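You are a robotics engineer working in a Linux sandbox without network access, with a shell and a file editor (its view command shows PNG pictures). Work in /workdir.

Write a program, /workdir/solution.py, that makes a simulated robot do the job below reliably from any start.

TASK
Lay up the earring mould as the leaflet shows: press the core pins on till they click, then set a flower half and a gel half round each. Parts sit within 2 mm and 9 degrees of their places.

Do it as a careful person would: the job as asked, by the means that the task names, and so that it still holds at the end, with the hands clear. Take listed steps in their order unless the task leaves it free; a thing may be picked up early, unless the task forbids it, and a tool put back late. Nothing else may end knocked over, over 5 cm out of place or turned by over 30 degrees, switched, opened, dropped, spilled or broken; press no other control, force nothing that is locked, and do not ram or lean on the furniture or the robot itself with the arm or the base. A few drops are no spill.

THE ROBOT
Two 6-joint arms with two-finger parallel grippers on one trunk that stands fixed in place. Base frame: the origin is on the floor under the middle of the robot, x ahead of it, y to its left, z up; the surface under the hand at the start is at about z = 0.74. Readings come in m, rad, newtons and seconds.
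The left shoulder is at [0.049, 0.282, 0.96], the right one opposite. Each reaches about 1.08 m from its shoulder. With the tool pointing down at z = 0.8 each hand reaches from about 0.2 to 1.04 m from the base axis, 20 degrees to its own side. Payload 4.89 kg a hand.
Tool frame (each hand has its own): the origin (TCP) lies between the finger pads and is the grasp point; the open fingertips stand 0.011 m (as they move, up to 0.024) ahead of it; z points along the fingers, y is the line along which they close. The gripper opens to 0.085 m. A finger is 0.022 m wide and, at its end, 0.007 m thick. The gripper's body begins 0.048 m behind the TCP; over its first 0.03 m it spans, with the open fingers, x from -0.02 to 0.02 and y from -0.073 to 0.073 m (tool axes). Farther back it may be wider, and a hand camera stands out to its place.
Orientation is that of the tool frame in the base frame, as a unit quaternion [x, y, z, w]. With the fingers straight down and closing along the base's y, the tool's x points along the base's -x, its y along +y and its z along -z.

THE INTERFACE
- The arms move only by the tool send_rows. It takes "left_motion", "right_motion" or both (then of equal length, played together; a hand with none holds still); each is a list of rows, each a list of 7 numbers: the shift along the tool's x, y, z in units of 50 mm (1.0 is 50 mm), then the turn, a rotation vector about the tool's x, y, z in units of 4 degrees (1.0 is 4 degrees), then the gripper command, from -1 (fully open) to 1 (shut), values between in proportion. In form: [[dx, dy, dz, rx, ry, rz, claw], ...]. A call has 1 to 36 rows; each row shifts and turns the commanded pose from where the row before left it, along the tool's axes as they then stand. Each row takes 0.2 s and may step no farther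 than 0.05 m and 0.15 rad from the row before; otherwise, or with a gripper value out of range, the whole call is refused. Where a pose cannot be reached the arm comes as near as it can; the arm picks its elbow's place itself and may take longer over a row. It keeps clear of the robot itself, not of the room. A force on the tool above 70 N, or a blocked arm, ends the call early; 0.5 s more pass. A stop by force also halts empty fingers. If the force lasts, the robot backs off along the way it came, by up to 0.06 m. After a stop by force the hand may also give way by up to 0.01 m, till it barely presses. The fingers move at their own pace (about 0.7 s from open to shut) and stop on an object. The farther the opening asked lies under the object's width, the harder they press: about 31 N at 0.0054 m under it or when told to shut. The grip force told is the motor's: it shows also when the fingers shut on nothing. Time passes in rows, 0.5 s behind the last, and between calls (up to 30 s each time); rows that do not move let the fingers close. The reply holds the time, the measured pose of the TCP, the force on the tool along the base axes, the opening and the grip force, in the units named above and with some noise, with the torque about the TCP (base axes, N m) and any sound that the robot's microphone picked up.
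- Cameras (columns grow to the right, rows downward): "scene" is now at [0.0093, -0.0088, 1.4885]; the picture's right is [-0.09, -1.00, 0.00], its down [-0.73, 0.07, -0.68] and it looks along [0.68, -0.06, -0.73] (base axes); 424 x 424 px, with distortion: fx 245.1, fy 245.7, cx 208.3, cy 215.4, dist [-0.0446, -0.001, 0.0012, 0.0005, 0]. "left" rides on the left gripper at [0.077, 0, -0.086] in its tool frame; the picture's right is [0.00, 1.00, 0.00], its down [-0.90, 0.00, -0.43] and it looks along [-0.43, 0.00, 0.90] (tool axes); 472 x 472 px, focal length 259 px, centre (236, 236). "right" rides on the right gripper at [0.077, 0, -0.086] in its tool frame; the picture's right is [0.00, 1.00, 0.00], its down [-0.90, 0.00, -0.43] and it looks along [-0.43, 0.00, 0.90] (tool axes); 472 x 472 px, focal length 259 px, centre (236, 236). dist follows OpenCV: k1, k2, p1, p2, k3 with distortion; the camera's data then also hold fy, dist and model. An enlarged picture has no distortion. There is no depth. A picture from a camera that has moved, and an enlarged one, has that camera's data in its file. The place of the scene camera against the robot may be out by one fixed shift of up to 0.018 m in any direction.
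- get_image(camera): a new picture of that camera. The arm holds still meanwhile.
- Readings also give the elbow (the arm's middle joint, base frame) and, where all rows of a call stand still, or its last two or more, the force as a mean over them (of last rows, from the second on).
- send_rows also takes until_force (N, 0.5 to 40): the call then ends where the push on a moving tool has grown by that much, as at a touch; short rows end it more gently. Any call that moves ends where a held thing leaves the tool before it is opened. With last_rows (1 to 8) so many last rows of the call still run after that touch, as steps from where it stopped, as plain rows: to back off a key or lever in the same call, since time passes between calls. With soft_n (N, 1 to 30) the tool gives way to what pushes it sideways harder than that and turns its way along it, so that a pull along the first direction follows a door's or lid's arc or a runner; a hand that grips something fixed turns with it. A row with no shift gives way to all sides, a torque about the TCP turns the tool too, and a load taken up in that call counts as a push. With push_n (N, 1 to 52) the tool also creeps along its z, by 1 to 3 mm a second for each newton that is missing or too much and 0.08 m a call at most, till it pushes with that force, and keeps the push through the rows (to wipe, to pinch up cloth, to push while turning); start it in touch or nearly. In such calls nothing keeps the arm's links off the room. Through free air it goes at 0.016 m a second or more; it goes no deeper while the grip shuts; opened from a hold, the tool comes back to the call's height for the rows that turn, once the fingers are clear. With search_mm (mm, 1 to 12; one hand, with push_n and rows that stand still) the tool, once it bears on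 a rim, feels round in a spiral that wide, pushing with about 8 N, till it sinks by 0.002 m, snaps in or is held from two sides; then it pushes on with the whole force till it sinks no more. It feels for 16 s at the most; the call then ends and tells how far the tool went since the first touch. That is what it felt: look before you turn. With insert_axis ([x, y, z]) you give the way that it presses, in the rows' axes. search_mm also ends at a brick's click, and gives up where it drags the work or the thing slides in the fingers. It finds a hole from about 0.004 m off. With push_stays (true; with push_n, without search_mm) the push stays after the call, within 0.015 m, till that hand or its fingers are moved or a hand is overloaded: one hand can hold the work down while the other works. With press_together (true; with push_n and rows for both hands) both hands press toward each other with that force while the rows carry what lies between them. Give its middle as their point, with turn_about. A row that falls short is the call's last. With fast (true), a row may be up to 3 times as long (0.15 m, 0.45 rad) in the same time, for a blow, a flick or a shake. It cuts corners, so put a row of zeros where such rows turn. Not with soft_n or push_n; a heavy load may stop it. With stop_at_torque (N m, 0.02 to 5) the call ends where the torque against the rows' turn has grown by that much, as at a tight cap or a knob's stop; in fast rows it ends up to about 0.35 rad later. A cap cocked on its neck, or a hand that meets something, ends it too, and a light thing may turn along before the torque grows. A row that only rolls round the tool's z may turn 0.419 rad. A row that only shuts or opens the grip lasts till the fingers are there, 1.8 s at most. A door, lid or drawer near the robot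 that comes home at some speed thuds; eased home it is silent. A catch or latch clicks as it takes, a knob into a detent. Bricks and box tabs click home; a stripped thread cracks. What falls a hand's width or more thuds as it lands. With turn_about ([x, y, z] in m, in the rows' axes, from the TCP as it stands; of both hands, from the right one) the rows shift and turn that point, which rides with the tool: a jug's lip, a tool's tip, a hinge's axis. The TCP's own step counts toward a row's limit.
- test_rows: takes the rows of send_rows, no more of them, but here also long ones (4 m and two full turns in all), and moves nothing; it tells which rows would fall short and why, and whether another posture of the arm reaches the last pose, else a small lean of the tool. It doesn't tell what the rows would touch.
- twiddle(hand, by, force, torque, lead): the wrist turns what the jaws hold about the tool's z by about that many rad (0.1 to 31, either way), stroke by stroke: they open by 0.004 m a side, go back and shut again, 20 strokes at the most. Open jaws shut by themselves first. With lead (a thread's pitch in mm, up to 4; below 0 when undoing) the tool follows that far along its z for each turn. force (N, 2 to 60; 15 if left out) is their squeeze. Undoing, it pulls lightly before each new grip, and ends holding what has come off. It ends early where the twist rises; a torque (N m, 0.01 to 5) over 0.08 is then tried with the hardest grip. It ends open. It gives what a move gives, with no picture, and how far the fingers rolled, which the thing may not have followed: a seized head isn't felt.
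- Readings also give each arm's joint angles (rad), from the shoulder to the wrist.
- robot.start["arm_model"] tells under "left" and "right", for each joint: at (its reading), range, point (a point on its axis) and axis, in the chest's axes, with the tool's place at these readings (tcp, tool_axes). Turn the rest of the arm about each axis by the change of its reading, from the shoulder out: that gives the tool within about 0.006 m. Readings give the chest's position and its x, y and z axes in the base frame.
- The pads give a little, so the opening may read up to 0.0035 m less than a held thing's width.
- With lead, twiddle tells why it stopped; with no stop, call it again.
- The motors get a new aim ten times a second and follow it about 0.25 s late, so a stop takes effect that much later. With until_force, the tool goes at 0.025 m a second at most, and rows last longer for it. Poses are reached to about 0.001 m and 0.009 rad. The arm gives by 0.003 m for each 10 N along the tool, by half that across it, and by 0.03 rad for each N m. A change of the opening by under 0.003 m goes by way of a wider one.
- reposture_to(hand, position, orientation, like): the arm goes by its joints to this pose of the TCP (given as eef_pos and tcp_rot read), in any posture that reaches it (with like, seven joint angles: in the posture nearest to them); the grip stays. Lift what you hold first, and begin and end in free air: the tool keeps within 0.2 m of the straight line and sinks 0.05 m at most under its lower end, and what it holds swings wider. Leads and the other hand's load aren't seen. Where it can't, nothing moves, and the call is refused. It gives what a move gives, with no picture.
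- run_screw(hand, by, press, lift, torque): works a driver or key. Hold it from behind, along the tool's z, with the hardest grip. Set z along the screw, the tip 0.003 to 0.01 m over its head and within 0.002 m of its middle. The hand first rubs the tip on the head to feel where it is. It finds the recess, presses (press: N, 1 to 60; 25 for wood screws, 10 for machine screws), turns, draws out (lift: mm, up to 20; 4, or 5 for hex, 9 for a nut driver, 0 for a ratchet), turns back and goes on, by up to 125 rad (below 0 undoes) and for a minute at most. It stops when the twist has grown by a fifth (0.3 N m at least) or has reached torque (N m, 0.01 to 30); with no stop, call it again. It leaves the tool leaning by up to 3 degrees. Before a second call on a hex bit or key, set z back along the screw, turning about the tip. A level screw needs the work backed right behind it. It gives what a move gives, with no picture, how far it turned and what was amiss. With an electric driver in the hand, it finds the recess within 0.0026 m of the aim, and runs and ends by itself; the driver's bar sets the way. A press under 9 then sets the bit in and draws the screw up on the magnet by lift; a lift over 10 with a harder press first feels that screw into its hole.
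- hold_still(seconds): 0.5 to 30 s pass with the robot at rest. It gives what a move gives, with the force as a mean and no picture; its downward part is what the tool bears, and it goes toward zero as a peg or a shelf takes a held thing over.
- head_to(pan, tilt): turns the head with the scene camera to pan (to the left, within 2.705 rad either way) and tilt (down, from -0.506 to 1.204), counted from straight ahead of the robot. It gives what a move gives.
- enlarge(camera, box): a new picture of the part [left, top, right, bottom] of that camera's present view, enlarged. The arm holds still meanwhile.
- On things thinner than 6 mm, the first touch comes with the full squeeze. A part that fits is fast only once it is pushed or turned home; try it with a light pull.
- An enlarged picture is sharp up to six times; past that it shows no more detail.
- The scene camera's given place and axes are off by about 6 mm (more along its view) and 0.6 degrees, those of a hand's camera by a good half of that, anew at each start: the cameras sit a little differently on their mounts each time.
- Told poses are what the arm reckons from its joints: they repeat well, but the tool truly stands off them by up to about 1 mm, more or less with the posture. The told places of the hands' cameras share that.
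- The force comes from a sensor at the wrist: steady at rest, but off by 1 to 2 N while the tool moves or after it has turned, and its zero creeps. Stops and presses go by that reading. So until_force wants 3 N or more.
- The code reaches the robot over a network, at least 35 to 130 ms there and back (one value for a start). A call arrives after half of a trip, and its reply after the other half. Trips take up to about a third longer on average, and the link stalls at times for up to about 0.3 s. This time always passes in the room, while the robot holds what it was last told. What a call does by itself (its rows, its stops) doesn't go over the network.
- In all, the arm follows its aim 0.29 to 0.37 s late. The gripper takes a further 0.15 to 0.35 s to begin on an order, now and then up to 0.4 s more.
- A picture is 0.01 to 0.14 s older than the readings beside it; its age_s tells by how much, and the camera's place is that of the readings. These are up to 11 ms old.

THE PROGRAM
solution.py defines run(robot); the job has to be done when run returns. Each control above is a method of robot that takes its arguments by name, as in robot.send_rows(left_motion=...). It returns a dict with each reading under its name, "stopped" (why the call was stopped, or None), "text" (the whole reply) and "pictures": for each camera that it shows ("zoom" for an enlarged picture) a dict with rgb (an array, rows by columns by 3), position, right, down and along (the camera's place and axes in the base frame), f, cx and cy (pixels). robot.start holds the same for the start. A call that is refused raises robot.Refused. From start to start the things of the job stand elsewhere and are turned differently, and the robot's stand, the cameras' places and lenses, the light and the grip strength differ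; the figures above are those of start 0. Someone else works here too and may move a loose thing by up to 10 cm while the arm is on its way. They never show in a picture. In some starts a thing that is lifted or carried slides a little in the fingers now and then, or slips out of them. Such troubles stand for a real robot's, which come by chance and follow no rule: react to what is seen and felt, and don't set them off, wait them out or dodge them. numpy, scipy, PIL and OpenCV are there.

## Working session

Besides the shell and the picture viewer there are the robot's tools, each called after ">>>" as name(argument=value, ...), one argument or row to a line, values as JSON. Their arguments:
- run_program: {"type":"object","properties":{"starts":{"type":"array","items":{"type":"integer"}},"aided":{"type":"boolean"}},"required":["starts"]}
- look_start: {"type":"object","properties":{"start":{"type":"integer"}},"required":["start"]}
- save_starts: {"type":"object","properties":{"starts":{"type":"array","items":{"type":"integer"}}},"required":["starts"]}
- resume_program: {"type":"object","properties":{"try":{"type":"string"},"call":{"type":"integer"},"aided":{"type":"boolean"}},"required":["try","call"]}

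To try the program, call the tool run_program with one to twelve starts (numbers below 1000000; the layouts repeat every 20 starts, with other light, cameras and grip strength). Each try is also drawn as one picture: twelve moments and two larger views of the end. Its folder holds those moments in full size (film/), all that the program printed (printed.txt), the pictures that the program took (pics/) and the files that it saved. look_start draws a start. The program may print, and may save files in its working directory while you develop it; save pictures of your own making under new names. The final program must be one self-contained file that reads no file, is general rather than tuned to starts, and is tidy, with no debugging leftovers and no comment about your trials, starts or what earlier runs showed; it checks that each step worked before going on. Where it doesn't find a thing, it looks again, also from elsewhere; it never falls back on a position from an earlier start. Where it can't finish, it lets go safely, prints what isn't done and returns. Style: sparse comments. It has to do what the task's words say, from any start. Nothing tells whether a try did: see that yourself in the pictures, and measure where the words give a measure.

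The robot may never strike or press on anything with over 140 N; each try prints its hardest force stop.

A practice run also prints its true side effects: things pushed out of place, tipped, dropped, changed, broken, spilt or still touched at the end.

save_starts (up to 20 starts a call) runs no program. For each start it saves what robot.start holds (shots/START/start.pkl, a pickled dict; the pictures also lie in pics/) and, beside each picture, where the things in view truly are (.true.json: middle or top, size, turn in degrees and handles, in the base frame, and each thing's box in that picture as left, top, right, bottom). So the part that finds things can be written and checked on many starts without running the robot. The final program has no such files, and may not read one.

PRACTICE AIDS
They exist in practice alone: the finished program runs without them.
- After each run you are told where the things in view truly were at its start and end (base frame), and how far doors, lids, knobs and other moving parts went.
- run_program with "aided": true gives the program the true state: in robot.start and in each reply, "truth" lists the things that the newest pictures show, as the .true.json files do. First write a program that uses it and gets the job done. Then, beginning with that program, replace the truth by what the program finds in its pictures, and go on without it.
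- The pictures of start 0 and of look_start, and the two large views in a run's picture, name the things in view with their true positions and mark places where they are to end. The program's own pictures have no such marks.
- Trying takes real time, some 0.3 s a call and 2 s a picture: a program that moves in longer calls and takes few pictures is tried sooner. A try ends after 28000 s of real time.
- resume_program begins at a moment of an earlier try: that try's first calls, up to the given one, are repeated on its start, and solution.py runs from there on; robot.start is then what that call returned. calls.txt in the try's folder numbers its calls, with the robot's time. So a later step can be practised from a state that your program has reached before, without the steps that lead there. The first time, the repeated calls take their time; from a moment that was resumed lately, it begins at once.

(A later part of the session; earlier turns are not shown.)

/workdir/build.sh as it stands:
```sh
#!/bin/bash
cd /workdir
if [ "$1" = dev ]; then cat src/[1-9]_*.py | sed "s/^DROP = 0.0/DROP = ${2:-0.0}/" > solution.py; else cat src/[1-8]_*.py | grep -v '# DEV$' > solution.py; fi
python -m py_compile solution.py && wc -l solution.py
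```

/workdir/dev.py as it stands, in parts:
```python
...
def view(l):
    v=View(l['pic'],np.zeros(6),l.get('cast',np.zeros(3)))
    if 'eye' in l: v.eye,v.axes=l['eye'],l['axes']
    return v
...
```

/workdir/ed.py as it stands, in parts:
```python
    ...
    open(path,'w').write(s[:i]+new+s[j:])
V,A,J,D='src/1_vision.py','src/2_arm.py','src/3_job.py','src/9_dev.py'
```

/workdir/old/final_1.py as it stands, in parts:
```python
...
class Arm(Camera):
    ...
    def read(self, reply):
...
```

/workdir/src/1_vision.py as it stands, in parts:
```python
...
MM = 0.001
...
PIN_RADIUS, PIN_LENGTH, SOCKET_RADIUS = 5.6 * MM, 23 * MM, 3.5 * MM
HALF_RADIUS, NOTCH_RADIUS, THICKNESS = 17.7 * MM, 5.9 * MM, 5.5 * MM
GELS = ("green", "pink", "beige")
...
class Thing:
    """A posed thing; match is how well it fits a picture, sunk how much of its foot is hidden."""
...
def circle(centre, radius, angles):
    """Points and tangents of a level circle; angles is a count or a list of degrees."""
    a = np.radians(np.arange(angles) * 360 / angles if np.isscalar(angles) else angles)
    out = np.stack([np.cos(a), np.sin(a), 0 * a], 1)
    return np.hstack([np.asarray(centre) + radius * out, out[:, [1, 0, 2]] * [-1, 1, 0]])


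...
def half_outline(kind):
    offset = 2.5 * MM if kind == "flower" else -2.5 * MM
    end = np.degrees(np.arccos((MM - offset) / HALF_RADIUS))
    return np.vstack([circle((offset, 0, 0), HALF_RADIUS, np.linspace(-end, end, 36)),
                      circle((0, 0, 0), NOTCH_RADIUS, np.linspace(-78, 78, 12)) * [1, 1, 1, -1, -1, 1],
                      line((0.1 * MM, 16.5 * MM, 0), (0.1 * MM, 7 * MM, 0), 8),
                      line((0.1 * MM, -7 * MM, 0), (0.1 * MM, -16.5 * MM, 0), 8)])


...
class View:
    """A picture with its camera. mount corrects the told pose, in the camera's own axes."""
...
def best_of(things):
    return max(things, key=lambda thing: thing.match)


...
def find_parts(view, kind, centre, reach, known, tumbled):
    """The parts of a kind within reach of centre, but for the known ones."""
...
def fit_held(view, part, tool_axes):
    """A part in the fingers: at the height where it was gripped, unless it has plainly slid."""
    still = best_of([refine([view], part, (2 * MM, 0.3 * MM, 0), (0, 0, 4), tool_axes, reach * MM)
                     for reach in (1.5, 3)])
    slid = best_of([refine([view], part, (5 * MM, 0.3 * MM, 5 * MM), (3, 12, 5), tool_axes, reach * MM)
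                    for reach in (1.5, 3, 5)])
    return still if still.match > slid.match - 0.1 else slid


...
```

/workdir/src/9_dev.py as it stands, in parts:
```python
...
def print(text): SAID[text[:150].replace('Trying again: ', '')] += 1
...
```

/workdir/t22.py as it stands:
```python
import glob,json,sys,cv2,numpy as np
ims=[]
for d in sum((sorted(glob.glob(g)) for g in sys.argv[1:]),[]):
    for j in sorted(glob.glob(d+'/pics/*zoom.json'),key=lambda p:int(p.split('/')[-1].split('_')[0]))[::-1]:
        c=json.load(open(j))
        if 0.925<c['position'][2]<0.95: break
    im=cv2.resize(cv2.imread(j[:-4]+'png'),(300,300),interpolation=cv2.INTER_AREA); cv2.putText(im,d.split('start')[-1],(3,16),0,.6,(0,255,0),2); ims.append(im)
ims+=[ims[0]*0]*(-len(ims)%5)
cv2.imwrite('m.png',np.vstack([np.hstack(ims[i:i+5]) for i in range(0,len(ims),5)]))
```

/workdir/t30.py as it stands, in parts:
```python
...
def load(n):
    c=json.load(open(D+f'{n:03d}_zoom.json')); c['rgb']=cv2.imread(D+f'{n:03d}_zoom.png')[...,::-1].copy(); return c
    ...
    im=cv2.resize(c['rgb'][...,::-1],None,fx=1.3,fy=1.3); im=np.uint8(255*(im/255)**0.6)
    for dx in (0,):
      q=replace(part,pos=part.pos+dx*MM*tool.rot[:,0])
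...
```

```bash
cd /workdir && python t30.py | sed -n 6p; sed -n 400,448p runs/036_start3412/calls.txt | tr '\n' ';'; sed -i 's/for dx in (0,)/for dx in (-12,)/' t30.py t30c.py; echo; python t30.py | grep still | head -1;  python t30c.py | grep still | head -1
cat > solution.py <<'E'
def run(robot):
    s = robot.start
    print(s["stopped"], s["right_eef_pos"], s["right_tcp_rot"], s["right_ft_force"], s["right_gripper_width"])
    r = robot.get_image(camera="right")
    for t in r.get("truth", []):
        if "green" in str(t) or "mould" in str(t):
            print(t)
E
```

```text
[0.82 2.42 3.71 0.7  3.43 6.54] [ 609.63 -124.24  762.6 ]
400 559.9 s send_rows;401 561.5 s send_rows;402 562.8 s send_rows;403 563.8 s send_rows;404 564.7 s send_rows;405 565.8 s hold_still;406 565.8 s enlarge;407 565.9 s enlarge;408 567.1 s send_rows;409 568.7 s send_rows;410 569.6 s send_rows;411 571.3 s send_rows;412 572.7 s send_rows;413 573.8 s send_rows;414 575.4 s send_rows;415 577.1 s send_rows;416 579.1 s send_rows;417 580.0 s send_rows;418 581.9 s send_rows;419 582.8 s send_rows;420 583.9 s hold_still;421 584.0 s enlarge;422 585.7 s send_rows;423 586.6 s send_rows;424 588.3 s send_rows;425 590.4 s send_rows;426 591.3 s send_rows;427 593.2 s send_rows;428 595.3 s send_rows;429 596.8 s send_rows;430 598.2 s send_rows;431 599.1 s send_rows;432 600.0 s send_rows;433 601.1 s hold_still;434 601.2 s enlarge;435 601.3 s enlarge;436 602.3 s send_rows;437 604.0 s send_rows;438 604.9 s send_rows;439 606.4 s send_rows;440 608.2 s send_rows;441 609.3 s send_rows;442 610.9 s send_rows;443 612.6 s send_rows;444 614.9 s send_rows;445 615.9 s send_rows;446 616.9 s hold_still;447 617.0 s enlarge;448 622.3 s send_rows;
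    -12 still [-7.87 -0.05 20.8 ] 0.84 slid [-9.22 -0.08 22.63] 0.94 1.2
    -12 still [-7.78 -0.06 20.8 ] 0.91 slid [-8.45 -0.06 21.73] 0.94 1.1
```

>>> resume_program(
  try="036_start3412",
  call=360,
  aided=true,
)

```text
start 3412: the program ran to its end; ended at 508 s after 1 calls; force stops 0; side effects: none; picture: runs/041_start3412/film.png
truly, at the start (base frame, m): flower half middle [0.545, 0.08, 0.763], turned -90.0 degrees; beige gel half middle [0.613, -0.272, 0.763], turned -90.0 degrees; flower half middle [0.545, 0.01, 0.763], turned -90.0 degrees; beige gel half middle [0.613, -0.342, 0.763], turned -90.0 degrees; flower half middle [0.613, 0.08, 0.763], turned -90.0 degrees; pink gel half middle [0.681, -0.272, 0.763], turned -90.0 degrees; flower half middle [0.613, 0.01, 0.763], turned -90.0 degrees; pink gel half middle [0.681, -0.342, 0.763], turned -90.0 degrees; flower half middle [0.681, 0.08, 0.763], turned -90.0 degrees; green gel half middle [0.545, -0.272, 0.763], turned -90.0 degrees; flower half middle [0.681, 0.01, 0.763], turned -90.0 degrees; green gel half middle [0.545, -0.342, 0.763], turned -90.0 degrees; core pin middle [0.778, -0.044, 0.763], turned 134.0 degrees; core pin middle [0.64, -0.437, 0.763], turned -62.0 degrees; core pin middle [0.554, 0.263, 0.751], turned 0.0 degrees; core pin middle [0.498, -0.441, 0.763], turned -58.0 degrees
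truly, at the end (base frame, m): flower half middle [0.557, -0.107, 0.762], turned -93.0 degrees; beige gel half middle [0.613, -0.272, 0.763], turned -90.0 degrees; flower half middle [0.558, -0.144, 0.762], turned 90.0 degrees; flower half middle [0.61, -0.107, 0.762], turned -89.0 degrees; pink gel half middle [0.681, -0.272, 0.763], turned -90.0 degrees; flower half middle [0.61, -0.144, 0.762], turned 88.0 degrees; flower half middle [0.661, -0.107, 0.762], turned -92.0 degrees; flower half middle [0.662, -0.144, 0.762], turned 89.0 degrees; core pin middle [0.662, -0.154, 0.771], turned 133.0 degrees; core pin middle [0.558, -0.154, 0.771], turned -61.0 degrees; core pin middle [0.558, -0.097, 0.771], turned -91.0 degrees; core pin middle [0.662, -0.097, 0.771], turned -12.0 degrees; core pin middle [0.61, -0.154, 0.771], turned -61.0 degrees; earring mould middle [0.61, -0.126, 0.758], turned -90.0 degrees; earring board middle [0.76, -0.125, 0.75], turned -90.0 degrees; earring leaflet middle [0.924, -0.125, 0.885], turned -90.0 degrees
None [0.6766, -0.2047, 0.7908] [-0.631, 0.775, -0.009, -0.008] [0.0, -0.4, 0.6] 0.0267
{'name': 'earring mould', 'centre': [0.61, -0.126, 0.758], 'size': [0.128, 0.168, 0.012], 'yaw': -90.0, 'tilt': 0, 'foot_top_z': [0.752, 0.764]}
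```

```bash
cd /workdir && grep -n HALF_RADIUS src/*.py && python - <<'E'
p='src/1_vision.py'; s=open(p).read()
def rep(a,b):
    global s
    assert s.count(a)==1,a; s=s.replace(a,b)
rep("HALF_RADIUS, NOTCH_RADIUS, THICKNESS = 17.7 * MM, 5.9 * MM, 5.5 * MM","FLOWER_RADIUS, GEL_RADIUS, NOTCH_RADIUS, THICKNESS = 17.7 * MM, 17.55 * MM, 5.9 * MM, 5.5 * MM")
rep('''    offset = 2.5 * MM if kind == "flower" else -2.5 * MM
    end = np.degrees(np.arccos((MM - offset) / HALF_RADIUS))
    return np.vstack([circle((offset, 0, 0), HALF_RADIUS, np''','''    offset, radius = (2.5 * MM, FLOWER_RADIUS) if kind == "flower" else (-2.5 * MM, GEL_RADIUS)
    end = np.degrees(np.arccos((MM - offset) / radius))
    return np.vstack([circle((offset, 0, 0), radius, np''')
rep("    return still if still.match > slid.match - 0.1 else slid","    return still if still.match > slid.match - (0.1 if part.kind == \"pin\" else 0.05) else slid")
open(p,'w').write(s)
E
./build.sh && cp solution.py old/final_2.py && diff old/final_1.py solution.py; cat > t34.py <<'E'
import pickle,glob,sys,numpy as np,cv2
sys.path.insert(0,'old'); import final_1,final_2
from multiprocessing import Pool
cv2.setNumThreads(1)
def go(f):
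    out=[]
    for l in pickle.load(open(f,'rb')):
        for name,a in l.get('args',[]):
            held=name=='fit_held' and a[0][0]!='pin'
            if not held and not (name=='find_parts' and a[0] in final_1.GELS and l['tag'].startswith(('inspect','survey'))): continue
            pic=dict(l['pic'],rgb=cv2.imdecode(l['pic']['rgb'],1)); row=[]
            for S in (final_1,final_2):
                v=S.View(pic,np.zeros(6),l['cast']); v.eye,v.axes=l['eye'],l['axes']
                if held:
                    q=S.Thing(*a[0]); t=S.fit_held(v,q,a[1]); row+=[t.match,(t.pos-q.pos)[2]*1000,(t.pos-q.pos)@a[1][:,0]*1000]
                else:
                    ts=S.find_parts(v,a[0],a[1],a[2],[],False); t=S.best_of(ts) if ts else None
                    row+=[t.match if t else np.nan,(t.pos[2]-l['mould'][0][2])*1000+3 if t else np.nan,len(ts)]
            out.append((('held '+('gel' if a[0][0] in S.GELS else 'flower')) if held else l['tag'][:6],row))
    return out
with Pool(4) as P: R=sum(P.map(go,sum((sorted(glob.glob(g+'/log.pkl')) for g in ('runs/035*','runs/032*')),[])),[])
np.set_printoptions(suppress=True,precision=2)
for k in sorted({k for k,_ in R}):
    A=np.array([r for kk,r in R if kk==k]); print(k,len(A),'med',np.nanmedian(A,0),'mean',np.nanmean(A,0),'min',np.nanmin(A,0),'max',np.nanmax(A,0))
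E
OMP_NUM_THREADS=1 python t34.py
```

```text
src/1_vision.py:26:HALF_RADIUS, NOTCH_RADIUS, THICKNESS = 17.7 * MM, 5.9 * MM, 5.5 * MM
src/1_vision.py:144:    end = np.degrees(np.arccos((MM - offset) / HALF_RADIUS))
src/1_vision.py:145:    return np.vstack([circle((offset, 0, 0), HALF_RADIUS, np.linspace(-end, end, 36)),
1336 solution.py
26c26
< HALF_RADIUS, NOTCH_RADIUS, THICKNESS = 17.7 * MM, 5.9 * MM, 5.5 * MM
---
> FLOWER_RADIUS, GEL_RADIUS, NOTCH_RADIUS, THICKNESS = 17.7 * MM, 17.55 * MM, 5.9 * MM, 5.5 * MM
143,145c143,145
<     offset = 2.5 * MM if kind == "flower" else -2.5 * MM
<     end = np.degrees(np.arccos((MM - offset) / HALF_RADIUS))
<     return np.vstack([circle((offset, 0, 0), HALF_RADIUS, np.linspace(-end, end, 36)),
---
>     offset, radius = (2.5 * MM, FLOWER_RADIUS) if kind == "flower" else (-2.5 * MM, GEL_RADIUS)
>     end = np.degrees(np.arccos((MM - offset) / radius))
>     return np.vstack([circle((offset, 0, 0), radius, np.linspace(-end, end, 36)),
478c478
<     return still if still.match > slid.match - 0.1 else slid
---
>     return still if still.match > slid.match - (0.1 if part.kind == "pin" else 0.05) else slid
held flower 66 med [ 0.75 -0.   -0.04  0.75 -0.   -0.06] mean [ 0.74 -0.   -0.08  0.74 -0.03 -0.1 ] min [ 0.59 -0.01 -1.28  0.59 -1.88 -1.28] max [0.82 0.01 1.94 0.82 0.01 1.94]
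held gel 67 med [ 0.91 -0.    0.12  0.94 -0.    0.22] mean [ 0.9  -0.08  0.05  0.93 -0.    0.21] min [ 0.79 -1.98 -2.14  0.83 -1.02 -0.77] max [0.97 0.01 1.18 0.97 1.91 1.29]
inspec 158 med [0.96 0.22 1.   0.95 1.48 1.  ] mean [ 0.92 -2.52  0.7   0.91 -1.32  0.7 ] min [  0.57 -23.22   0.     0.57 -22.8    0.  ] max [0.98 4.05 2.   0.98 5.27 2.  ]
survey 171 med [0.87 0.29 1.   0.87 0.34 1.  ] mean [0.85 0.22 1.02 0.85 0.26 1.02] min [ 0.58 -0.66  0.    0.58 -0.65  0.  ] max [0.93 0.69 3.   0.93 0.72 3.  ]
```

```bash
cd /workdir && python - <<'E'
p='src/1_vision.py'; s=open(p).read()
def rep(b,a):
    global s
    assert s.count(a)==1,a; s=s.replace(a,b)
rep("HALF_RADIUS, NOTCH_RADIUS, THICKNESS = 17.7 * MM, 5.9 * MM, 5.5 * MM","FLOWER_RADIUS, GEL_RADIUS, NOTCH_RADIUS, THICKNESS = 17.7 * MM, 17.55 * MM, 5.9 * MM, 5.5 * MM")
rep('''    offset = 2.5 * MM if kind == "flower" else -2.5 * MM
    end = np.degrees(np.arccos((MM - offset) / HALF_RADIUS))
    return np.vstack([circle((offset, 0, 0), HALF_RADIUS, np''','''    offset, radius = (2.5 * MM, FLOWER_RADIUS) if kind == "flower" else (-2.5 * MM, GEL_RADIUS)
    end = np.degrees(np.arccos((MM - offset) / radius))
    return np.vstack([circle((offset, 0, 0), radius, np''')
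rep('''    seen = still if still.match > slid.match - (0.1 if part.kind == "pin" else 0.05) else slid
    return replace(seen, pos=seen.pos - farther)''',"    return still if still.match > slid.match - (0.1 if part.kind == \"pin\" else 0.05) else slid")
rep('''unless it has plainly slid."""
    # Dark against the white mould, a gel half looks a little smaller, and so farther off, than it is.
    farther = 0.01 * (part.middle - view.eye) * (part.kind in GELS)
    part = replace(part, pos=part.pos + farther)
''','''unless it has plainly slid."""
''')
open(p,'w').write(s)
E
./build.sh && cp solution.py old/final_2.py && diff old/final_1.py solution.py; OMP_NUM_THREADS=1 python t34.py; md5sum solution.py
```

```text
1340 solution.py
473a474,476
>     # Dark against the white mould, a gel half looks a little smaller, and so farther off, than it is.
>     farther = 0.01 * (part.middle - view.eye) * (part.kind in GELS)
>     part = replace(part, pos=part.pos + farther)
478c481,482
<     return still if still.match > slid.match - 0.1 else slid
---
>     seen = still if still.match > slid.match - (0.1 if part.kind == "pin" else 0.05) else slid
>     return replace(seen, pos=seen.pos - farther)
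held flower 66 med [ 0.75 -0.   -0.04  0.75 -0.   -0.06] mean [ 0.74 -0.   -0.08  0.74 -0.03 -0.1 ] min [ 0.59 -0.01 -1.28  0.59 -1.88 -1.28] max [0.82 0.01 1.94 0.82 0.01 1.94]
held gel 67 med [ 0.91 -0.    0.12  0.94 -0.    0.16] mean [ 0.9  -0.08  0.05  0.93  0.    0.15] min [ 0.79 -1.98 -2.14  0.83 -0.89 -0.79] max [0.97 0.01 1.18 0.97 2.06 1.29]
inspec 158 med [0.96 0.22 1.   0.96 0.22 1.  ] mean [ 0.92 -2.52  0.7   0.92 -2.52  0.7 ] min [  0.57 -23.22   0.     0.57 -23.22   0.  ] max [0.98 4.05 2.   0.98 4.05 2.  ]
survey 171 med [0.87 0.29 1.   0.87 0.29 1.  ] mean [0.85 0.22 1.02 0.85 0.22 1.02] min [ 0.58 -0.66  0.    0.58 -0.66  0.  ] max [0.93 0.69 3.   0.93 0.69 3.  ]
8e6acd6366a6d251f7a9cf37aa61d4ec  solution.py
```

>>> run_program(
  starts=[4000,4102,4203,4305,4406,4509,4611,4712,4814,4915,5017,5119],
)

```text
start 4000: the program ran to its end; ended at 726 s after 525 calls; force stops 0; side effects: none; picture: runs/042_start4000/film.png
truly, at the start (base frame, m): flower half middle [0.495, 0.08, 0.763], turned -90.0 degrees; beige gel half middle [0.563, -0.272, 0.763], turned -90.0 degrees; flower half middle [0.495, 0.01, 0.763], turned -90.0 degrees; beige gel half middle [0.563, -0.342, 0.763], turned -90.0 degrees; flower half middle [0.563, 0.08, 0.763], turned -90.0 degrees; pink gel half middle [0.631, -0.272, 0.763], turned -90.0 degrees; flower half middle [0.563, 0.01, 0.763], turned -90.0 degrees; pink gel half middle [0.631, -0.342, 0.763], turned -90.0 degrees; flower half middle [0.631, 0.08, 0.763], turned -90.0 degrees; green gel half middle [0.495, -0.272, 0.763], turned -90.0 degrees; flower half middle [0.631, 0.01, 0.763], turned -90.0 degrees; green gel half middle [0.495, -0.342, 0.763], turned -90.0 degrees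; core pin middle [0.695, -0.08, 0.763], turned 115.0 degrees; core pin middle [0.678, -0.2, 0.763], turned -50.0 degrees; core pin middle [0.6, -0.04, 0.763], turned 101.0 degrees; core pin middle [0.476, -0.033, 0.763], turned 163.0 degrees
truly, at the end (base frame, m): flower half middle [0.507, -0.106, 0.762], turned -93.0 degrees; beige gel half middle [0.508, -0.088, 0.762], turned -92.0 degrees; flower half middle [0.508, -0.143, 0.762], turned 90.0 degrees; beige gel half middle [0.507, -0.161, 0.762], turned 90.0 degrees; flower half middle [0.56, -0.106, 0.762], turned -91.0 degrees; pink gel half middle [0.56, -0.088, 0.762], turned -92.0 degrees; flower half middle [0.56, -0.143, 0.762], turned 90.0 degrees; pink gel half middle [0.56, -0.161, 0.762], turned 90.0 degrees; flower half middle [0.611, -0.106, 0.762], turned -91.0 degrees; green gel half middle [0.611, -0.16, 0.762], turned 88.0 degrees; flower half middle [0.612, -0.142, 0.762], turned 88.0 degrees; green gel half middle [0.612, -0.089, 0.762], turned -91.0 degrees; core pin middle [0.612, -0.096, 0.771], turned 116.0 degrees; core pin middle [0.612, -0.153, 0.771], turned -51.0 degrees; core pin middle [0.56, -0.096, 0.771], turned 101.0 degrees; core pin middle [0.508, -0.153, 0.771], turned -40.0 degrees
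Trying again: the green part slipped out of the fingers.
Trying again: the green part slipped out of the fingers.
The mould is laid up.

start 4102: the program ran to its end; ended at 698 s after 498 calls; force stops 0; side effects: none; picture: runs/042_start4102/film.png
truly, at the start (base frame, m): flower half middle [0.545, 0.03, 0.763], turned -90.0 degrees; beige gel half middle [0.613, -0.322, 0.763], turned -90.0 degrees; flower half middle [0.545, -0.04, 0.763], turned -90.0 degrees; beige gel half middle [0.613, -0.392, 0.763], turned -90.0 degrees; flower half middle [0.613, 0.03, 0.763], turned -90.0 degrees; pink gel half middle [0.681, -0.322, 0.763], turned -90.0 degrees; flower half middle [0.613, -0.04, 0.763], turned -90.0 degrees; pink gel half middle [0.681, -0.392, 0.763], turned -90.0 degrees; flower half middle [0.681, 0.03, 0.763], turned -90.0 degrees; green gel half middle [0.545, -0.322, 0.763], turned -90.0 degrees; flower half middle [0.681, -0.04, 0.763], turned -90.0 degrees; green gel half middle [0.545, -0.392, 0.763], turned -90.0 degrees; core pin middle [0.7, 0.213, 0.751], turned -67.0 degrees; core pin middle [0.734, -0.39, 0.763], turned -137.0 degrees; core pin middle [0.652, 0.191, 0.751], turned -91.0 degrees; core pin middle [0.515, -0.469, 0.763], turned 15.0 degrees
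truly, at the end (base frame, m): flower half middle [0.558, -0.157, 0.762], turned -89.0 degrees; beige gel half middle [0.558, -0.14, 0.762], turned -90.0 degrees; flower half middle [0.558, -0.194, 0.762], turned 89.0 degrees; beige gel half middle [0.558, -0.211, 0.762], turned 89.0 degrees; flower half middle [0.61, -0.157, 0.762], turned -90.0 degrees; pink gel half middle [0.609, -0.139, 0.762], turned -91.0 degrees; flower half middle [0.609, -0.194, 0.762], turned 92.0 degrees; pink gel half middle [0.61, -0.212, 0.762], turned 92.0 degrees; flower half middle [0.661, -0.157, 0.762], turned -91.0 degrees; green gel half middle [0.662, -0.14, 0.762], turned -91.0 degrees; flower half middle [0.661, -0.194, 0.762], turned 89.0 degrees; green gel half middle [0.661, -0.212, 0.762], turned 88.0 degrees; core pin middle [0.662, -0.147, 0.771], turned -158.0 degrees; core pin middle [0.662, -0.204, 0.771], turned -137.0 degrees; core pin middle [0.61, -0.147, 0.771], turned 178.0 degrees; core pin middle [0.61, -0.204, 0.771], turned 15.0 degrees
The mould is laid up.

start 4203: the program ran to its end; ended at 663 s after 482 calls; force stops 0; side effects: none; picture: runs/042_start4203/film.png
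truly, at the start (base frame, m): flower half middle [0.545, 0.08, 0.763], turned -90.0 degrees; beige gel half middle [0.613, -0.272, 0.763], turned -90.0 degrees; flower half middle [0.545, 0.01, 0.763], turned -90.0 degrees; beige gel half middle [0.613, -0.342, 0.763], turned -90.0 degrees; flower half middle [0.613, 0.08, 0.763], turned -90.0 degrees; pink gel half middle [0.681, -0.272, 0.763], turned -90.0 degrees; flower half middle [0.613, 0.01, 0.763], turned -90.0 degrees; pink gel half middle [0.681, -0.342, 0.763], turned -90.0 degrees; flower half middle [0.681, 0.08, 0.763], turned -90.0 degrees; green gel half middle [0.545, -0.272, 0.763], turned -90.0 degrees; flower half middle [0.681, 0.01, 0.763], turned -90.0 degrees; green gel half middle [0.545, -0.342, 0.763], turned -90.0 degrees; core pin middle [0.486, 0.113, 0.751], turned 147.0 degrees; core pin middle [0.769, -0.254, 0.763], turned -153.0 degrees; core pin middle [0.761, -0.127, 0.763], turned -72.0 degrees; core pin middle [0.519, -0.315, 0.763], turned 137.0 degrees
truly, at the end (base frame, m): flower half middle [0.557, -0.106, 0.762], turned -89.0 degrees; beige gel half middle [0.557, -0.088, 0.762], turned -89.0 degrees; flower half middle [0.558, -0.143, 0.762], turned 91.0 degrees; beige gel half middle [0.558, -0.16, 0.762], turned 91.0 degrees; flower half middle [0.61, -0.106, 0.762], turned -87.0 degrees; pink gel half middle [0.609, -0.088, 0.762], turned -87.0 degrees; flower half middle [0.61, -0.143, 0.762], turned 90.0 degrees; pink gel half middle [0.61, -0.16, 0.762], turned 90.0 degrees; flower half middle [0.662, -0.106, 0.762], turned -91.0 degrees; green gel half middle [0.662, -0.088, 0.762], turned -92.0 degrees; flower half middle [0.662, -0.143, 0.762], turned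 88.0 degrees; green gel half middle [0.661, -0.16, 0.762], turned 88.0 degrees; core pin middle [0.558, -0.096, 0.771], turned 147.0 degrees; core pin middle [0.662, -0.153, 0.771], turned -152.0 degrees; core pin middle [0.662, -0.096, 0.771], turned -74.0 degrees; core pin middle [0.558, -0.153, 0.771], turned 138.0 degrees
The mould is laid up.

start 4305: the program ran to its end; ended at 754 s after 548 calls; force stops 0; side effects: none; picture: runs/042_start4305/film.png
truly, at the start (base frame, m): flower half middle [0.495, 0.13, 0.763], turned -90.0 degrees; beige gel half middle [0.563, -0.222, 0.763], turned -90.0 degrees; flower half middle [0.495, 0.06, 0.763], turned -90.0 degrees; beige gel half middle [0.563, -0.292, 0.763], turned -90.0 degrees; flower half middle [0.563, 0.13, 0.763], turned -90.0 degrees; pink gel half middle [0.631, -0.222, 0.763], turned -90.0 degrees; flower half middle [0.563, 0.06, 0.763], turned -90.0 degrees; pink gel half middle [0.631, -0.292, 0.763], turned -90.0 degrees; flower half middle [0.631, 0.13, 0.763], turned -90.0 degrees; green gel half middle [0.495, -0.222, 0.763], turned -90.0 degrees; flower half middle [0.631, 0.06, 0.763], turned -90.0 degrees; green gel half middle [0.495, -0.292, 0.763], turned -90.0 degrees; core pin middle [0.429, -0.116, 0.745], turned 93.0 degrees; core pin middle [0.407, -0.229, 0.751], turned -166.0 degrees; core pin middle [0.653, 0.241, 0.763], turned -70.0 degrees; core pin middle [0.535, -0.346, 0.763], turned 100.0 degrees
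truly, at the end (base frame, m): flower half middle [0.508, -0.057, 0.762], turned -87.0 degrees; beige gel half middle [0.507, -0.039, 0.762], turned -86.0 degrees; flower half middle [0.508, -0.094, 0.762], turned 89.0 degrees; beige gel half middle [0.507, -0.111, 0.762], turned 89.0 degrees; flower half middle [0.56, -0.057, 0.762], turned -90.0 degrees; pink gel half middle [0.56, -0.039, 0.762], turned -90.0 degrees; flower half middle [0.56, -0.094, 0.762], turned 90.0 degrees; pink gel half middle [0.56, -0.111, 0.762], turned 91.0 degrees; flower half middle [0.612, -0.057, 0.762], turned -88.0 degrees; green gel half middle [0.611, -0.039, 0.762], turned -88.0 degrees; flower half middle [0.611, -0.093, 0.762], turned 90.0 degrees; green gel half middle [0.612, -0.111, 0.762], turned 89.0 degrees; core pin middle [0.56, -0.047, 0.771], turned -11.0 degrees; core pin middle [0.56, -0.104, 0.771], turned -167.0 degrees; core pin middle [0.612, -0.047, 0.771], turned -71.0 degrees; core pin middle [0.612, -0.104, 0.771], turned 100.0 degrees
The mould is laid up.

start 4406: the program ran to its end; ended at 739 s after 516 calls; force stops 0; side effects: none; picture: runs/042_start4406/film.png
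truly, at the start (base frame, m): flower half middle [0.545, 0.08, 0.763], turned -90.0 degrees; beige gel half middle [0.613, -0.272, 0.763], turned -90.0 degrees; flower half middle [0.545, 0.01, 0.763], turned -90.0 degrees; beige gel half middle [0.613, -0.342, 0.763], turned -90.0 degrees; flower half middle [0.613, 0.08, 0.763], turned -90.0 degrees; pink gel half middle [0.681, -0.272, 0.763], turned -90.0 degrees; flower half middle [0.613, 0.01, 0.763], turned -90.0 degrees; pink gel half middle [0.681, -0.342, 0.763], turned -90.0 degrees; flower half middle [0.681, 0.08, 0.763], turned -90.0 degrees; green gel half middle [0.545, -0.272, 0.763], turned -90.0 degrees; flower half middle [0.681, 0.01, 0.763], turned -90.0 degrees; green gel half middle [0.545, -0.342, 0.763], turned -90.0 degrees; core pin middle [0.506, 0.192, 0.763], turned -122.0 degrees; core pin middle [0.496, -0.134, 0.763], turned -59.0 degrees; core pin middle [0.744, 0.243, 0.751], turned 22.0 degrees; core pin middle [0.489, -0.189, 0.751], turned -49.0 degrees
truly, at the end (base frame, m): flower half middle [0.558, -0.107, 0.762], turned -91.0 degrees; beige gel half middle [0.558, -0.09, 0.762], turned -92.0 degrees; flower half middle [0.558, -0.144, 0.762], turned 91.0 degrees; beige gel half middle [0.558, -0.162, 0.762], turned 91.0 degrees; flower half middle [0.61, -0.107, 0.762], turned -91.0 degrees; pink gel half middle [0.61, -0.09, 0.762], turned -91.0 degrees; flower half middle [0.61, -0.144, 0.762], turned 89.0 degrees; pink gel half middle [0.61, -0.162, 0.762], turned 90.0 degrees; flower half middle [0.661, -0.107, 0.762], turned -92.0 degrees; green gel half middle [0.662, -0.09, 0.762], turned -92.0 degrees; flower half middle [0.662, -0.144, 0.762], turned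 90.0 degrees; green gel half middle [0.662, -0.161, 0.762], turned 90.0 degrees; core pin middle [0.558, -0.097, 0.771], turned -123.0 degrees; core pin middle [0.61, -0.154, 0.771], turned -59.0 degrees; core pin middle [0.662, -0.097, 0.771], turned -53.0 degrees; core pin middle [0.558, -0.154, 0.771], turned -52.0 degrees
Trying again: the flower part slipped out of the fingers.
The mould is laid up.

start 4509: the program ran to its end; ended at 662 s after 479 calls; force stops 0; side effects: none; picture: runs/042_start4509/film.png
truly, at the start (base frame, m): flower half middle [0.495, 0.03, 0.763], turned -90.0 degrees; beige gel half middle [0.563, -0.322, 0.763], turned -90.0 degrees; flower half middle [0.495, -0.04, 0.763], turned -90.0 degrees; beige gel half middle [0.563, -0.392, 0.763], turned -90.0 degrees; flower half middle [0.563, 0.03, 0.763], turned -90.0 degrees; pink gel half middle [0.631, -0.322, 0.763], turned -90.0 degrees; flower half middle [0.563, -0.04, 0.763], turned -90.0 degrees; pink gel half middle [0.631, -0.392, 0.763], turned -90.0 degrees; flower half middle [0.631, 0.03, 0.763], turned -90.0 degrees; green gel half middle [0.495, -0.322, 0.763], turned -90.0 degrees; flower half middle [0.631, -0.04, 0.763], turned -90.0 degrees; green gel half middle [0.495, -0.392, 0.763], turned -90.0 degrees; core pin middle [0.678, -0.008, 0.763], turned -56.0 degrees; core pin middle [0.614, -0.273, 0.763], turned 78.0 degrees; core pin middle [0.659, 0.099, 0.763], turned 124.0 degrees; core pin middle [0.726, -0.428, 0.763], turned -102.0 degrees
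truly, at the end (base frame, m): flower half middle [0.508, -0.156, 0.762], turned -88.0 degrees; beige gel half middle [0.508, -0.138, 0.762], turned -89.0 degrees; flower half middle [0.508, -0.193, 0.762], turned 88.0 degrees; beige gel half middle [0.507, -0.21, 0.762], turned 87.0 degrees; flower half middle [0.56, -0.156, 0.762], turned -88.0 degrees; pink gel half middle [0.559, -0.138, 0.762], turned -87.0 degrees; flower half middle [0.56, -0.193, 0.762], turned 90.0 degrees; pink gel half middle [0.56, -0.21, 0.762], turned 90.0 degrees; flower half middle [0.612, -0.156, 0.762], turned -90.0 degrees; green gel half middle [0.612, -0.138, 0.762], turned -92.0 degrees; flower half middle [0.611, -0.192, 0.762], turned 92.0 degrees; green gel half middle [0.612, -0.21, 0.762], turned 92.0 degrees; core pin middle [0.508, -0.146, 0.771], turned 13.0 degrees; core pin middle [0.508, -0.203, 0.771], turned 143.0 degrees; core pin middle [0.56, -0.146, 0.771], turned -57.0 degrees; core pin middle [0.56, -0.203, 0.771], turned 78.0 degrees
The mould is laid up.

start 4611: the program ran to its end; ended at 789 s after 561 calls; force stops 0; side effects: none; picture: runs/042_start4611/film.png
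truly, at the start (base frame, m): flower half middle [0.645, 0.13, 0.763], turned -90.0 degrees; beige gel half middle [0.713, -0.222, 0.763], turned -90.0 degrees; flower half middle [0.645, 0.06, 0.763], turned -90.0 degrees; beige gel half middle [0.713, -0.292, 0.763], turned -90.0 degrees; flower half middle [0.713, 0.13, 0.763], turned -90.0 degrees; pink gel half middle [0.781, -0.222, 0.763], turned -90.0 degrees; flower half middle [0.713, 0.06, 0.763], turned -90.0 degrees; pink gel half middle [0.781, -0.292, 0.763], turned -90.0 degrees; flower half middle [0.781, 0.13, 0.763], turned -90.0 degrees; green gel half middle [0.645, -0.222, 0.763], turned -90.0 degrees; flower half middle [0.781, 0.06, 0.763], turned -90.0 degrees; green gel half middle [0.645, -0.292, 0.763], turned -90.0 degrees; core pin middle [0.58, 0.054, 0.745], turned -90.0 degrees; core pin middle [0.588, -0.078, 0.751], turned 128.0 degrees; core pin middle [0.55, 0.154, 0.751], turned 35.0 degrees; core pin middle [0.636, -0.255, 0.763], turned 48.0 degrees
truly, at the end (base frame, m): flower half middle [0.658, -0.057, 0.762], turned -89.0 degrees; beige gel half middle [0.658, -0.039, 0.762], turned -88.0 degrees; flower half middle [0.709, -0.057, 0.762], turned -91.0 degrees; beige gel half middle [0.657, -0.112, 0.762], turned 88.0 degrees; flower half middle [0.658, -0.094, 0.762], turned 89.0 degrees; pink gel half middle [0.71, -0.039, 0.762], turned -91.0 degrees; flower half middle [0.71, -0.094, 0.762], turned 91.0 degrees; pink gel half middle [0.71, -0.112, 0.762], turned 91.0 degrees; flower half middle [0.762, -0.057, 0.762], turned -89.0 degrees; green gel half middle [0.762, -0.039, 0.762], turned -89.0 degrees; flower half middle [0.762, -0.094, 0.762], turned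 88.0 degrees; green gel half middle [0.761, -0.111, 0.762], turned 88.0 degrees; core pin middle [0.762, -0.104, 0.771], turned 10.0 degrees; core pin middle [0.71, -0.047, 0.771], turned 126.0 degrees; core pin middle [0.658, -0.047, 0.771], turned 36.0 degrees; core pin middle [0.71, -0.104, 0.771], turned 49.0 degrees
The mould is laid up.

start 4712: the program ran to its end; ended at 756 s after 537 calls; force stops 0; side effects: none; picture: runs/042_start4712/film.png
truly, at the start (base frame, m): flower half middle [0.545, 0.08, 0.763], turned -90.0 degrees; beige gel half middle [0.613, -0.272, 0.763], turned -90.0 degrees; flower half middle [0.545, 0.01, 0.763], turned -90.0 degrees; beige gel half middle [0.613, -0.342, 0.763], turned -90.0 degrees; flower half middle [0.613, 0.08, 0.763], turned -90.0 degrees; pink gel half middle [0.681, -0.272, 0.763], turned -90.0 degrees; flower half middle [0.613, 0.01, 0.763], turned -90.0 degrees; pink gel half middle [0.681, -0.342, 0.763], turned -90.0 degrees; flower half middle [0.681, 0.08, 0.763], turned -90.0 degrees; green gel half middle [0.545, -0.272, 0.763], turned -90.0 degrees; flower half middle [0.681, 0.01, 0.763], turned -90.0 degrees; green gel half middle [0.545, -0.342, 0.763], turned -90.0 degrees; core pin middle [0.778, -0.044, 0.763], turned 134.0 degrees; core pin middle [0.64, -0.437, 0.763], turned -62.0 degrees; core pin middle [0.554, 0.263, 0.751], turned 0.0 degrees; core pin middle [0.72, 0.169, 0.763], turned -12.0 degrees
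truly, at the end (base frame, m): flower half middle [0.558, -0.106, 0.762], turned -92.0 degrees; beige gel half middle [0.559, -0.088, 0.762], turned -92.0 degrees; flower half middle [0.558, -0.143, 0.762], turned 91.0 degrees; beige gel half middle [0.559, -0.161, 0.762], turned 91.0 degrees; flower half middle [0.61, -0.106, 0.762], turned -91.0 degrees; pink gel half middle [0.61, -0.089, 0.762], turned -92.0 degrees; flower half middle [0.611, -0.143, 0.762], turned 89.0 degrees; pink gel half middle [0.61, -0.161, 0.762], turned 89.0 degrees; flower half middle [0.662, -0.106, 0.762], turned -92.0 degrees; green gel half middle [0.663, -0.089, 0.762], turned -93.0 degrees; flower half middle [0.662, -0.143, 0.762], turned 91.0 degrees; green gel half middle [0.662, -0.161, 0.762], turned 90.0 degrees; core pin middle [0.662, -0.153, 0.771], turned 133.0 degrees; core pin middle [0.558, -0.153, 0.771], turned -61.0 degrees; core pin middle [0.558, -0.096, 0.771], turned -90.0 degrees; core pin middle [0.61, -0.096, 0.771], turned -57.0 degrees
Trying again: the fingers did not close on the flower part.
The mould is laid up.

start 4814: the program ran to its end; ended at 631 s after 477 calls; force stops 0; side effects: none; picture: runs/042_start4814/film.png
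truly, at the start (base frame, m): flower half middle [0.545, 0.13, 0.763], turned -90.0 degrees; beige gel half middle [0.613, -0.222, 0.763], turned -90.0 degrees; flower half middle [0.545, 0.06, 0.763], turned -90.0 degrees; beige gel half middle [0.613, -0.292, 0.763], turned -90.0 degrees; flower half middle [0.613, 0.13, 0.763], turned -90.0 degrees; pink gel half middle [0.681, -0.222, 0.763], turned -90.0 degrees; flower half middle [0.613, 0.06, 0.763], turned -90.0 degrees; pink gel half middle [0.681, -0.292, 0.763], turned -90.0 degrees; flower half middle [0.681, 0.13, 0.763], turned -90.0 degrees; green gel half middle [0.545, -0.222, 0.763], turned -90.0 degrees; flower half middle [0.681, 0.06, 0.763], turned -90.0 degrees; green gel half middle [0.545, -0.292, 0.763], turned -90.0 degrees; core pin middle [0.499, 0.256, 0.763], turned 150.0 degrees; core pin middle [0.647, -0.319, 0.763], turned 29.0 degrees; core pin middle [0.502, 0.094, 0.763], turned 123.0 degrees; core pin middle [0.721, -0.149, 0.763], turned -153.0 degrees
truly, at the end (base frame, m): flower half middle [0.558, -0.056, 0.762], turned -90.0 degrees; beige gel half middle [0.558, -0.039, 0.762], turned -90.0 degrees; flower half middle [0.559, -0.093, 0.762], turned 89.0 degrees; beige gel half middle [0.558, -0.111, 0.762], turned 89.0 degrees; flower half middle [0.611, -0.056, 0.762], turned -90.0 degrees; pink gel half middle [0.61, -0.039, 0.762], turned -89.0 degrees; flower half middle [0.611, -0.093, 0.762], turned 88.0 degrees; pink gel half middle [0.61, -0.111, 0.762], turned 88.0 degrees; flower half middle [0.662, -0.056, 0.762], turned -90.0 degrees; green gel half middle [0.662, -0.039, 0.762], turned -91.0 degrees; flower half middle [0.662, -0.093, 0.762],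 turned 91.0 degrees; green gel half middle [0.663, -0.111, 0.762], turned 91.0 degrees; core pin middle [0.61, -0.046, 0.771], turned 148.0 degrees; core pin middle [0.662, -0.103, 0.771], turned 29.0 degrees; core pin middle [0.558, -0.103, 0.771], turned 123.0 degrees; core pin middle [0.61, -0.103, 0.771], turned -150.0 degrees
The mould is laid up.

start 4915: the program ran to its end; ended at 729 s after 507 calls; force stops 0; side effects: none; picture: runs/042_start4915/film.png
truly, at the start (base frame, m): flower half middle [0.545, 0.08, 0.763], turned -90.0 degrees; beige gel half middle [0.613, -0.272, 0.763], turned -90.0 degrees; flower half middle [0.545, 0.01, 0.763], turned -90.0 degrees; beige gel half middle [0.613, -0.342, 0.763], turned -90.0 degrees; flower half middle [0.613, 0.08, 0.763], turned -90.0 degrees; pink gel half middle [0.681, -0.272, 0.763], turned -90.0 degrees; flower half middle [0.613, 0.01, 0.763], turned -90.0 degrees; pink gel half middle [0.681, -0.342, 0.763], turned -90.0 degrees; flower half middle [0.681, 0.08, 0.763], turned -90.0 degrees; green gel half middle [0.545, -0.272, 0.763], turned -90.0 degrees; flower half middle [0.681, 0.01, 0.763], turned -90.0 degrees; green gel half middle [0.545, -0.342, 0.763], turned -90.0 degrees; core pin middle [0.465, -0.096, 0.751], turned 9.0 degrees; core pin middle [0.685, -0.24, 0.763], turned 3.0 degrees; core pin middle [0.587, 0.232, 0.751], turned 146.0 degrees; core pin middle [0.769, -0.179, 0.763], turned -3.0 degrees
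truly, at the end (base frame, m): flower half middle [0.557, -0.107, 0.762], turned -89.0 degrees; beige gel half middle [0.557, -0.089, 0.762], turned -89.0 degrees; flower half middle [0.557, -0.144, 0.762], turned 90.0 degrees; beige gel half middle [0.558, -0.161, 0.762], turned 90.0 degrees; flower half middle [0.609, -0.107, 0.762], turned -92.0 degrees; pink gel half middle [0.61, -0.089, 0.762], turned -91.0 degrees; flower half middle [0.61, -0.144, 0.762], turned 90.0 degrees; pink gel half middle [0.61, -0.161, 0.762], turned 91.0 degrees; flower half middle [0.662, -0.107, 0.762], turned -91.0 degrees; green gel half middle [0.662, -0.089, 0.762], turned -91.0 degrees; flower half middle [0.661, -0.144, 0.762], turned 91.0 degrees; green gel half middle [0.662, -0.161, 0.762], turned 91.0 degrees; core pin middle [0.558, -0.154, 0.771], turned 11.0 degrees; core pin middle [0.61, -0.097, 0.771], turned 4.0 degrees; core pin middle [0.558, -0.097, 0.771], turned 84.0 degrees; core pin middle [0.61, -0.154, 0.771], turned -5.0 degrees
Trying again: the flower part slipped out of the fingers.
The mould is laid up.

start 5017: the program ran to its end; ended at 634 s after 477 calls; force stops 0; side effects: none; picture: runs/042_start5017/film.png
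truly, at the start (base frame, m): flower half middle [0.645, 0.03, 0.763], turned -90.0 degrees; beige gel half middle [0.713, -0.322, 0.763], turned -90.0 degrees; flower half middle [0.645, -0.04, 0.763], turned -90.0 degrees; beige gel half middle [0.713, -0.392, 0.763], turned -90.0 degrees; flower half middle [0.713, 0.03, 0.763], turned -90.0 degrees; pink gel half middle [0.781, -0.322, 0.763], turned -90.0 degrees; flower half middle [0.713, -0.04, 0.763], turned -90.0 degrees; pink gel half middle [0.781, -0.392, 0.763], turned -90.0 degrees; flower half middle [0.781, 0.03, 0.763], turned -90.0 degrees; green gel half middle [0.645, -0.322, 0.763], turned -90.0 degrees; flower half middle [0.781, -0.04, 0.763], turned -90.0 degrees; green gel half middle [0.645, -0.392, 0.763], turned -90.0 degrees; core pin middle [0.729, 0.094, 0.763], turned -45.0 degrees; core pin middle [0.806, -0.432, 0.763], turned -89.0 degrees; core pin middle [0.834, -0.085, 0.763], turned -83.0 degrees; core pin middle [0.778, -0.557, 0.751], turned -135.0 degrees
truly, at the end (base frame, m): flower half middle [0.658, -0.156, 0.762], turned -89.0 degrees; beige gel half middle [0.658, -0.138, 0.762], turned -88.0 degrees; flower half middle [0.658, -0.193, 0.762], turned 91.0 degrees; beige gel half middle [0.658, -0.21, 0.762], turned 90.0 degrees; flower half middle [0.71, -0.156, 0.762], turned -89.0 degrees; pink gel half middle [0.71, -0.138, 0.762], turned -90.0 degrees; flower half middle [0.71, -0.192, 0.762], turned 89.0 degrees; pink gel half middle [0.71, -0.21, 0.762], turned 88.0 degrees; flower half middle [0.762, -0.156, 0.762], turned -89.0 degrees; green gel half middle [0.762, -0.138, 0.762], turned -90.0 degrees; flower half middle [0.762, -0.192, 0.762],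 turned 88.0 degrees; green gel half middle [0.762, -0.21, 0.762], turned 88.0 degrees; core pin middle [0.71, -0.146, 0.771], turned -45.0 degrees; core pin middle [0.658, -0.203, 0.771], turned -88.0 degrees; core pin middle [0.762, -0.146, 0.771], turned -82.0 degrees; core pin middle [0.762, -0.203, 0.771], turned -45.0 degrees
The mould is laid up.

start 5119: the program ran to its end; ended at 755 s after 535 calls; force stops 0; side effects: none; picture: runs/042_start5119/film.png
truly, at the start (base frame, m): flower half middle [0.495, 0.08, 0.763], turned -90.0 degrees; beige gel half middle [0.563, -0.272, 0.763], turned -90.0 degrees; flower half middle [0.495, 0.01, 0.763], turned -90.0 degrees; beige gel half middle [0.563, -0.342, 0.763], turned -90.0 degrees; flower half middle [0.563, 0.08, 0.763], turned -90.0 degrees; pink gel half middle [0.631, -0.272, 0.763], turned -90.0 degrees; flower half middle [0.563, 0.01, 0.763], turned -90.0 degrees; pink gel half middle [0.631, -0.342, 0.763], turned -90.0 degrees; flower half middle [0.631, 0.08, 0.763], turned -90.0 degrees; green gel half middle [0.495, -0.272, 0.763], turned -90.0 degrees; flower half middle [0.631, 0.01, 0.763], turned -90.0 degrees; green gel half middle [0.495, -0.342, 0.763], turned -90.0 degrees; core pin middle [0.691, -0.221, 0.763], turned 149.0 degrees; core pin middle [0.685, 0.012, 0.763], turned 120.0 degrees; core pin middle [0.537, -0.443, 0.763], turned 119.0 degrees; core pin middle [0.655, 0.2, 0.763], turned -135.0 degrees
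truly, at the end (base frame, m): flower half middle [0.508, -0.106, 0.762], turned -90.0 degrees; beige gel half middle [0.508, -0.088, 0.762], turned -90.0 degrees; flower half middle [0.507, -0.143, 0.762], turned 90.0 degrees; beige gel half middle [0.507, -0.16, 0.762], turned 90.0 degrees; flower half middle [0.559, -0.106, 0.762], turned -90.0 degrees; pink gel half middle [0.559, -0.088, 0.762], turned -89.0 degrees; flower half middle [0.56, -0.143, 0.762], turned 89.0 degrees; pink gel half middle [0.559, -0.16, 0.762], turned 89.0 degrees; flower half middle [0.612, -0.106, 0.762], turned -90.0 degrees; green gel half middle [0.611, -0.088, 0.762], turned -90.0 degrees; flower half middle [0.611, -0.143, 0.762], turned 91.0 degrees; green gel half middle [0.612, -0.16, 0.762], turned 91.0 degrees; core pin middle [0.508, -0.096, 0.771], turned 128.0 degrees; core pin middle [0.612, -0.153, 0.771], turned 148.0 degrees; core pin middle [0.56, -0.096, 0.771], turned 122.0 degrees; core pin middle [0.56, -0.153, 0.771], turned 119.0 degrees
The mould is laid up.
```

```bash
cd /workdir && md5sum solution.py runs/042_start4000/solution.py && python t22.py 'runs/042*' && python - <<'E'
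import glob,cv2,numpy as np
js=sorted(glob.glob('runs/042_start4712/pics/*.png'),key=lambda p:int(p.split('/')[-1].split('_')[0]))
ims=[]
for j in js[40:80]:
    im=cv2.resize(cv2.imread(j),(200,200),interpolation=cv2.INTER_AREA)
    cv2.putText(im,j.split('/')[-1][:-4],(3,14),0,.5,(0,255,0),2); ims.append(im)
cv2.imwrite('m2.png',np.vstack([np.hstack(ims[i:i+8]) for i in range(0,40,8)]))
E
```

```text
8e6acd6366a6d251f7a9cf37aa61d4ec  solution.py
8e6acd6366a6d251f7a9cf37aa61d4ec  runs/042_start4000/solution.py
```

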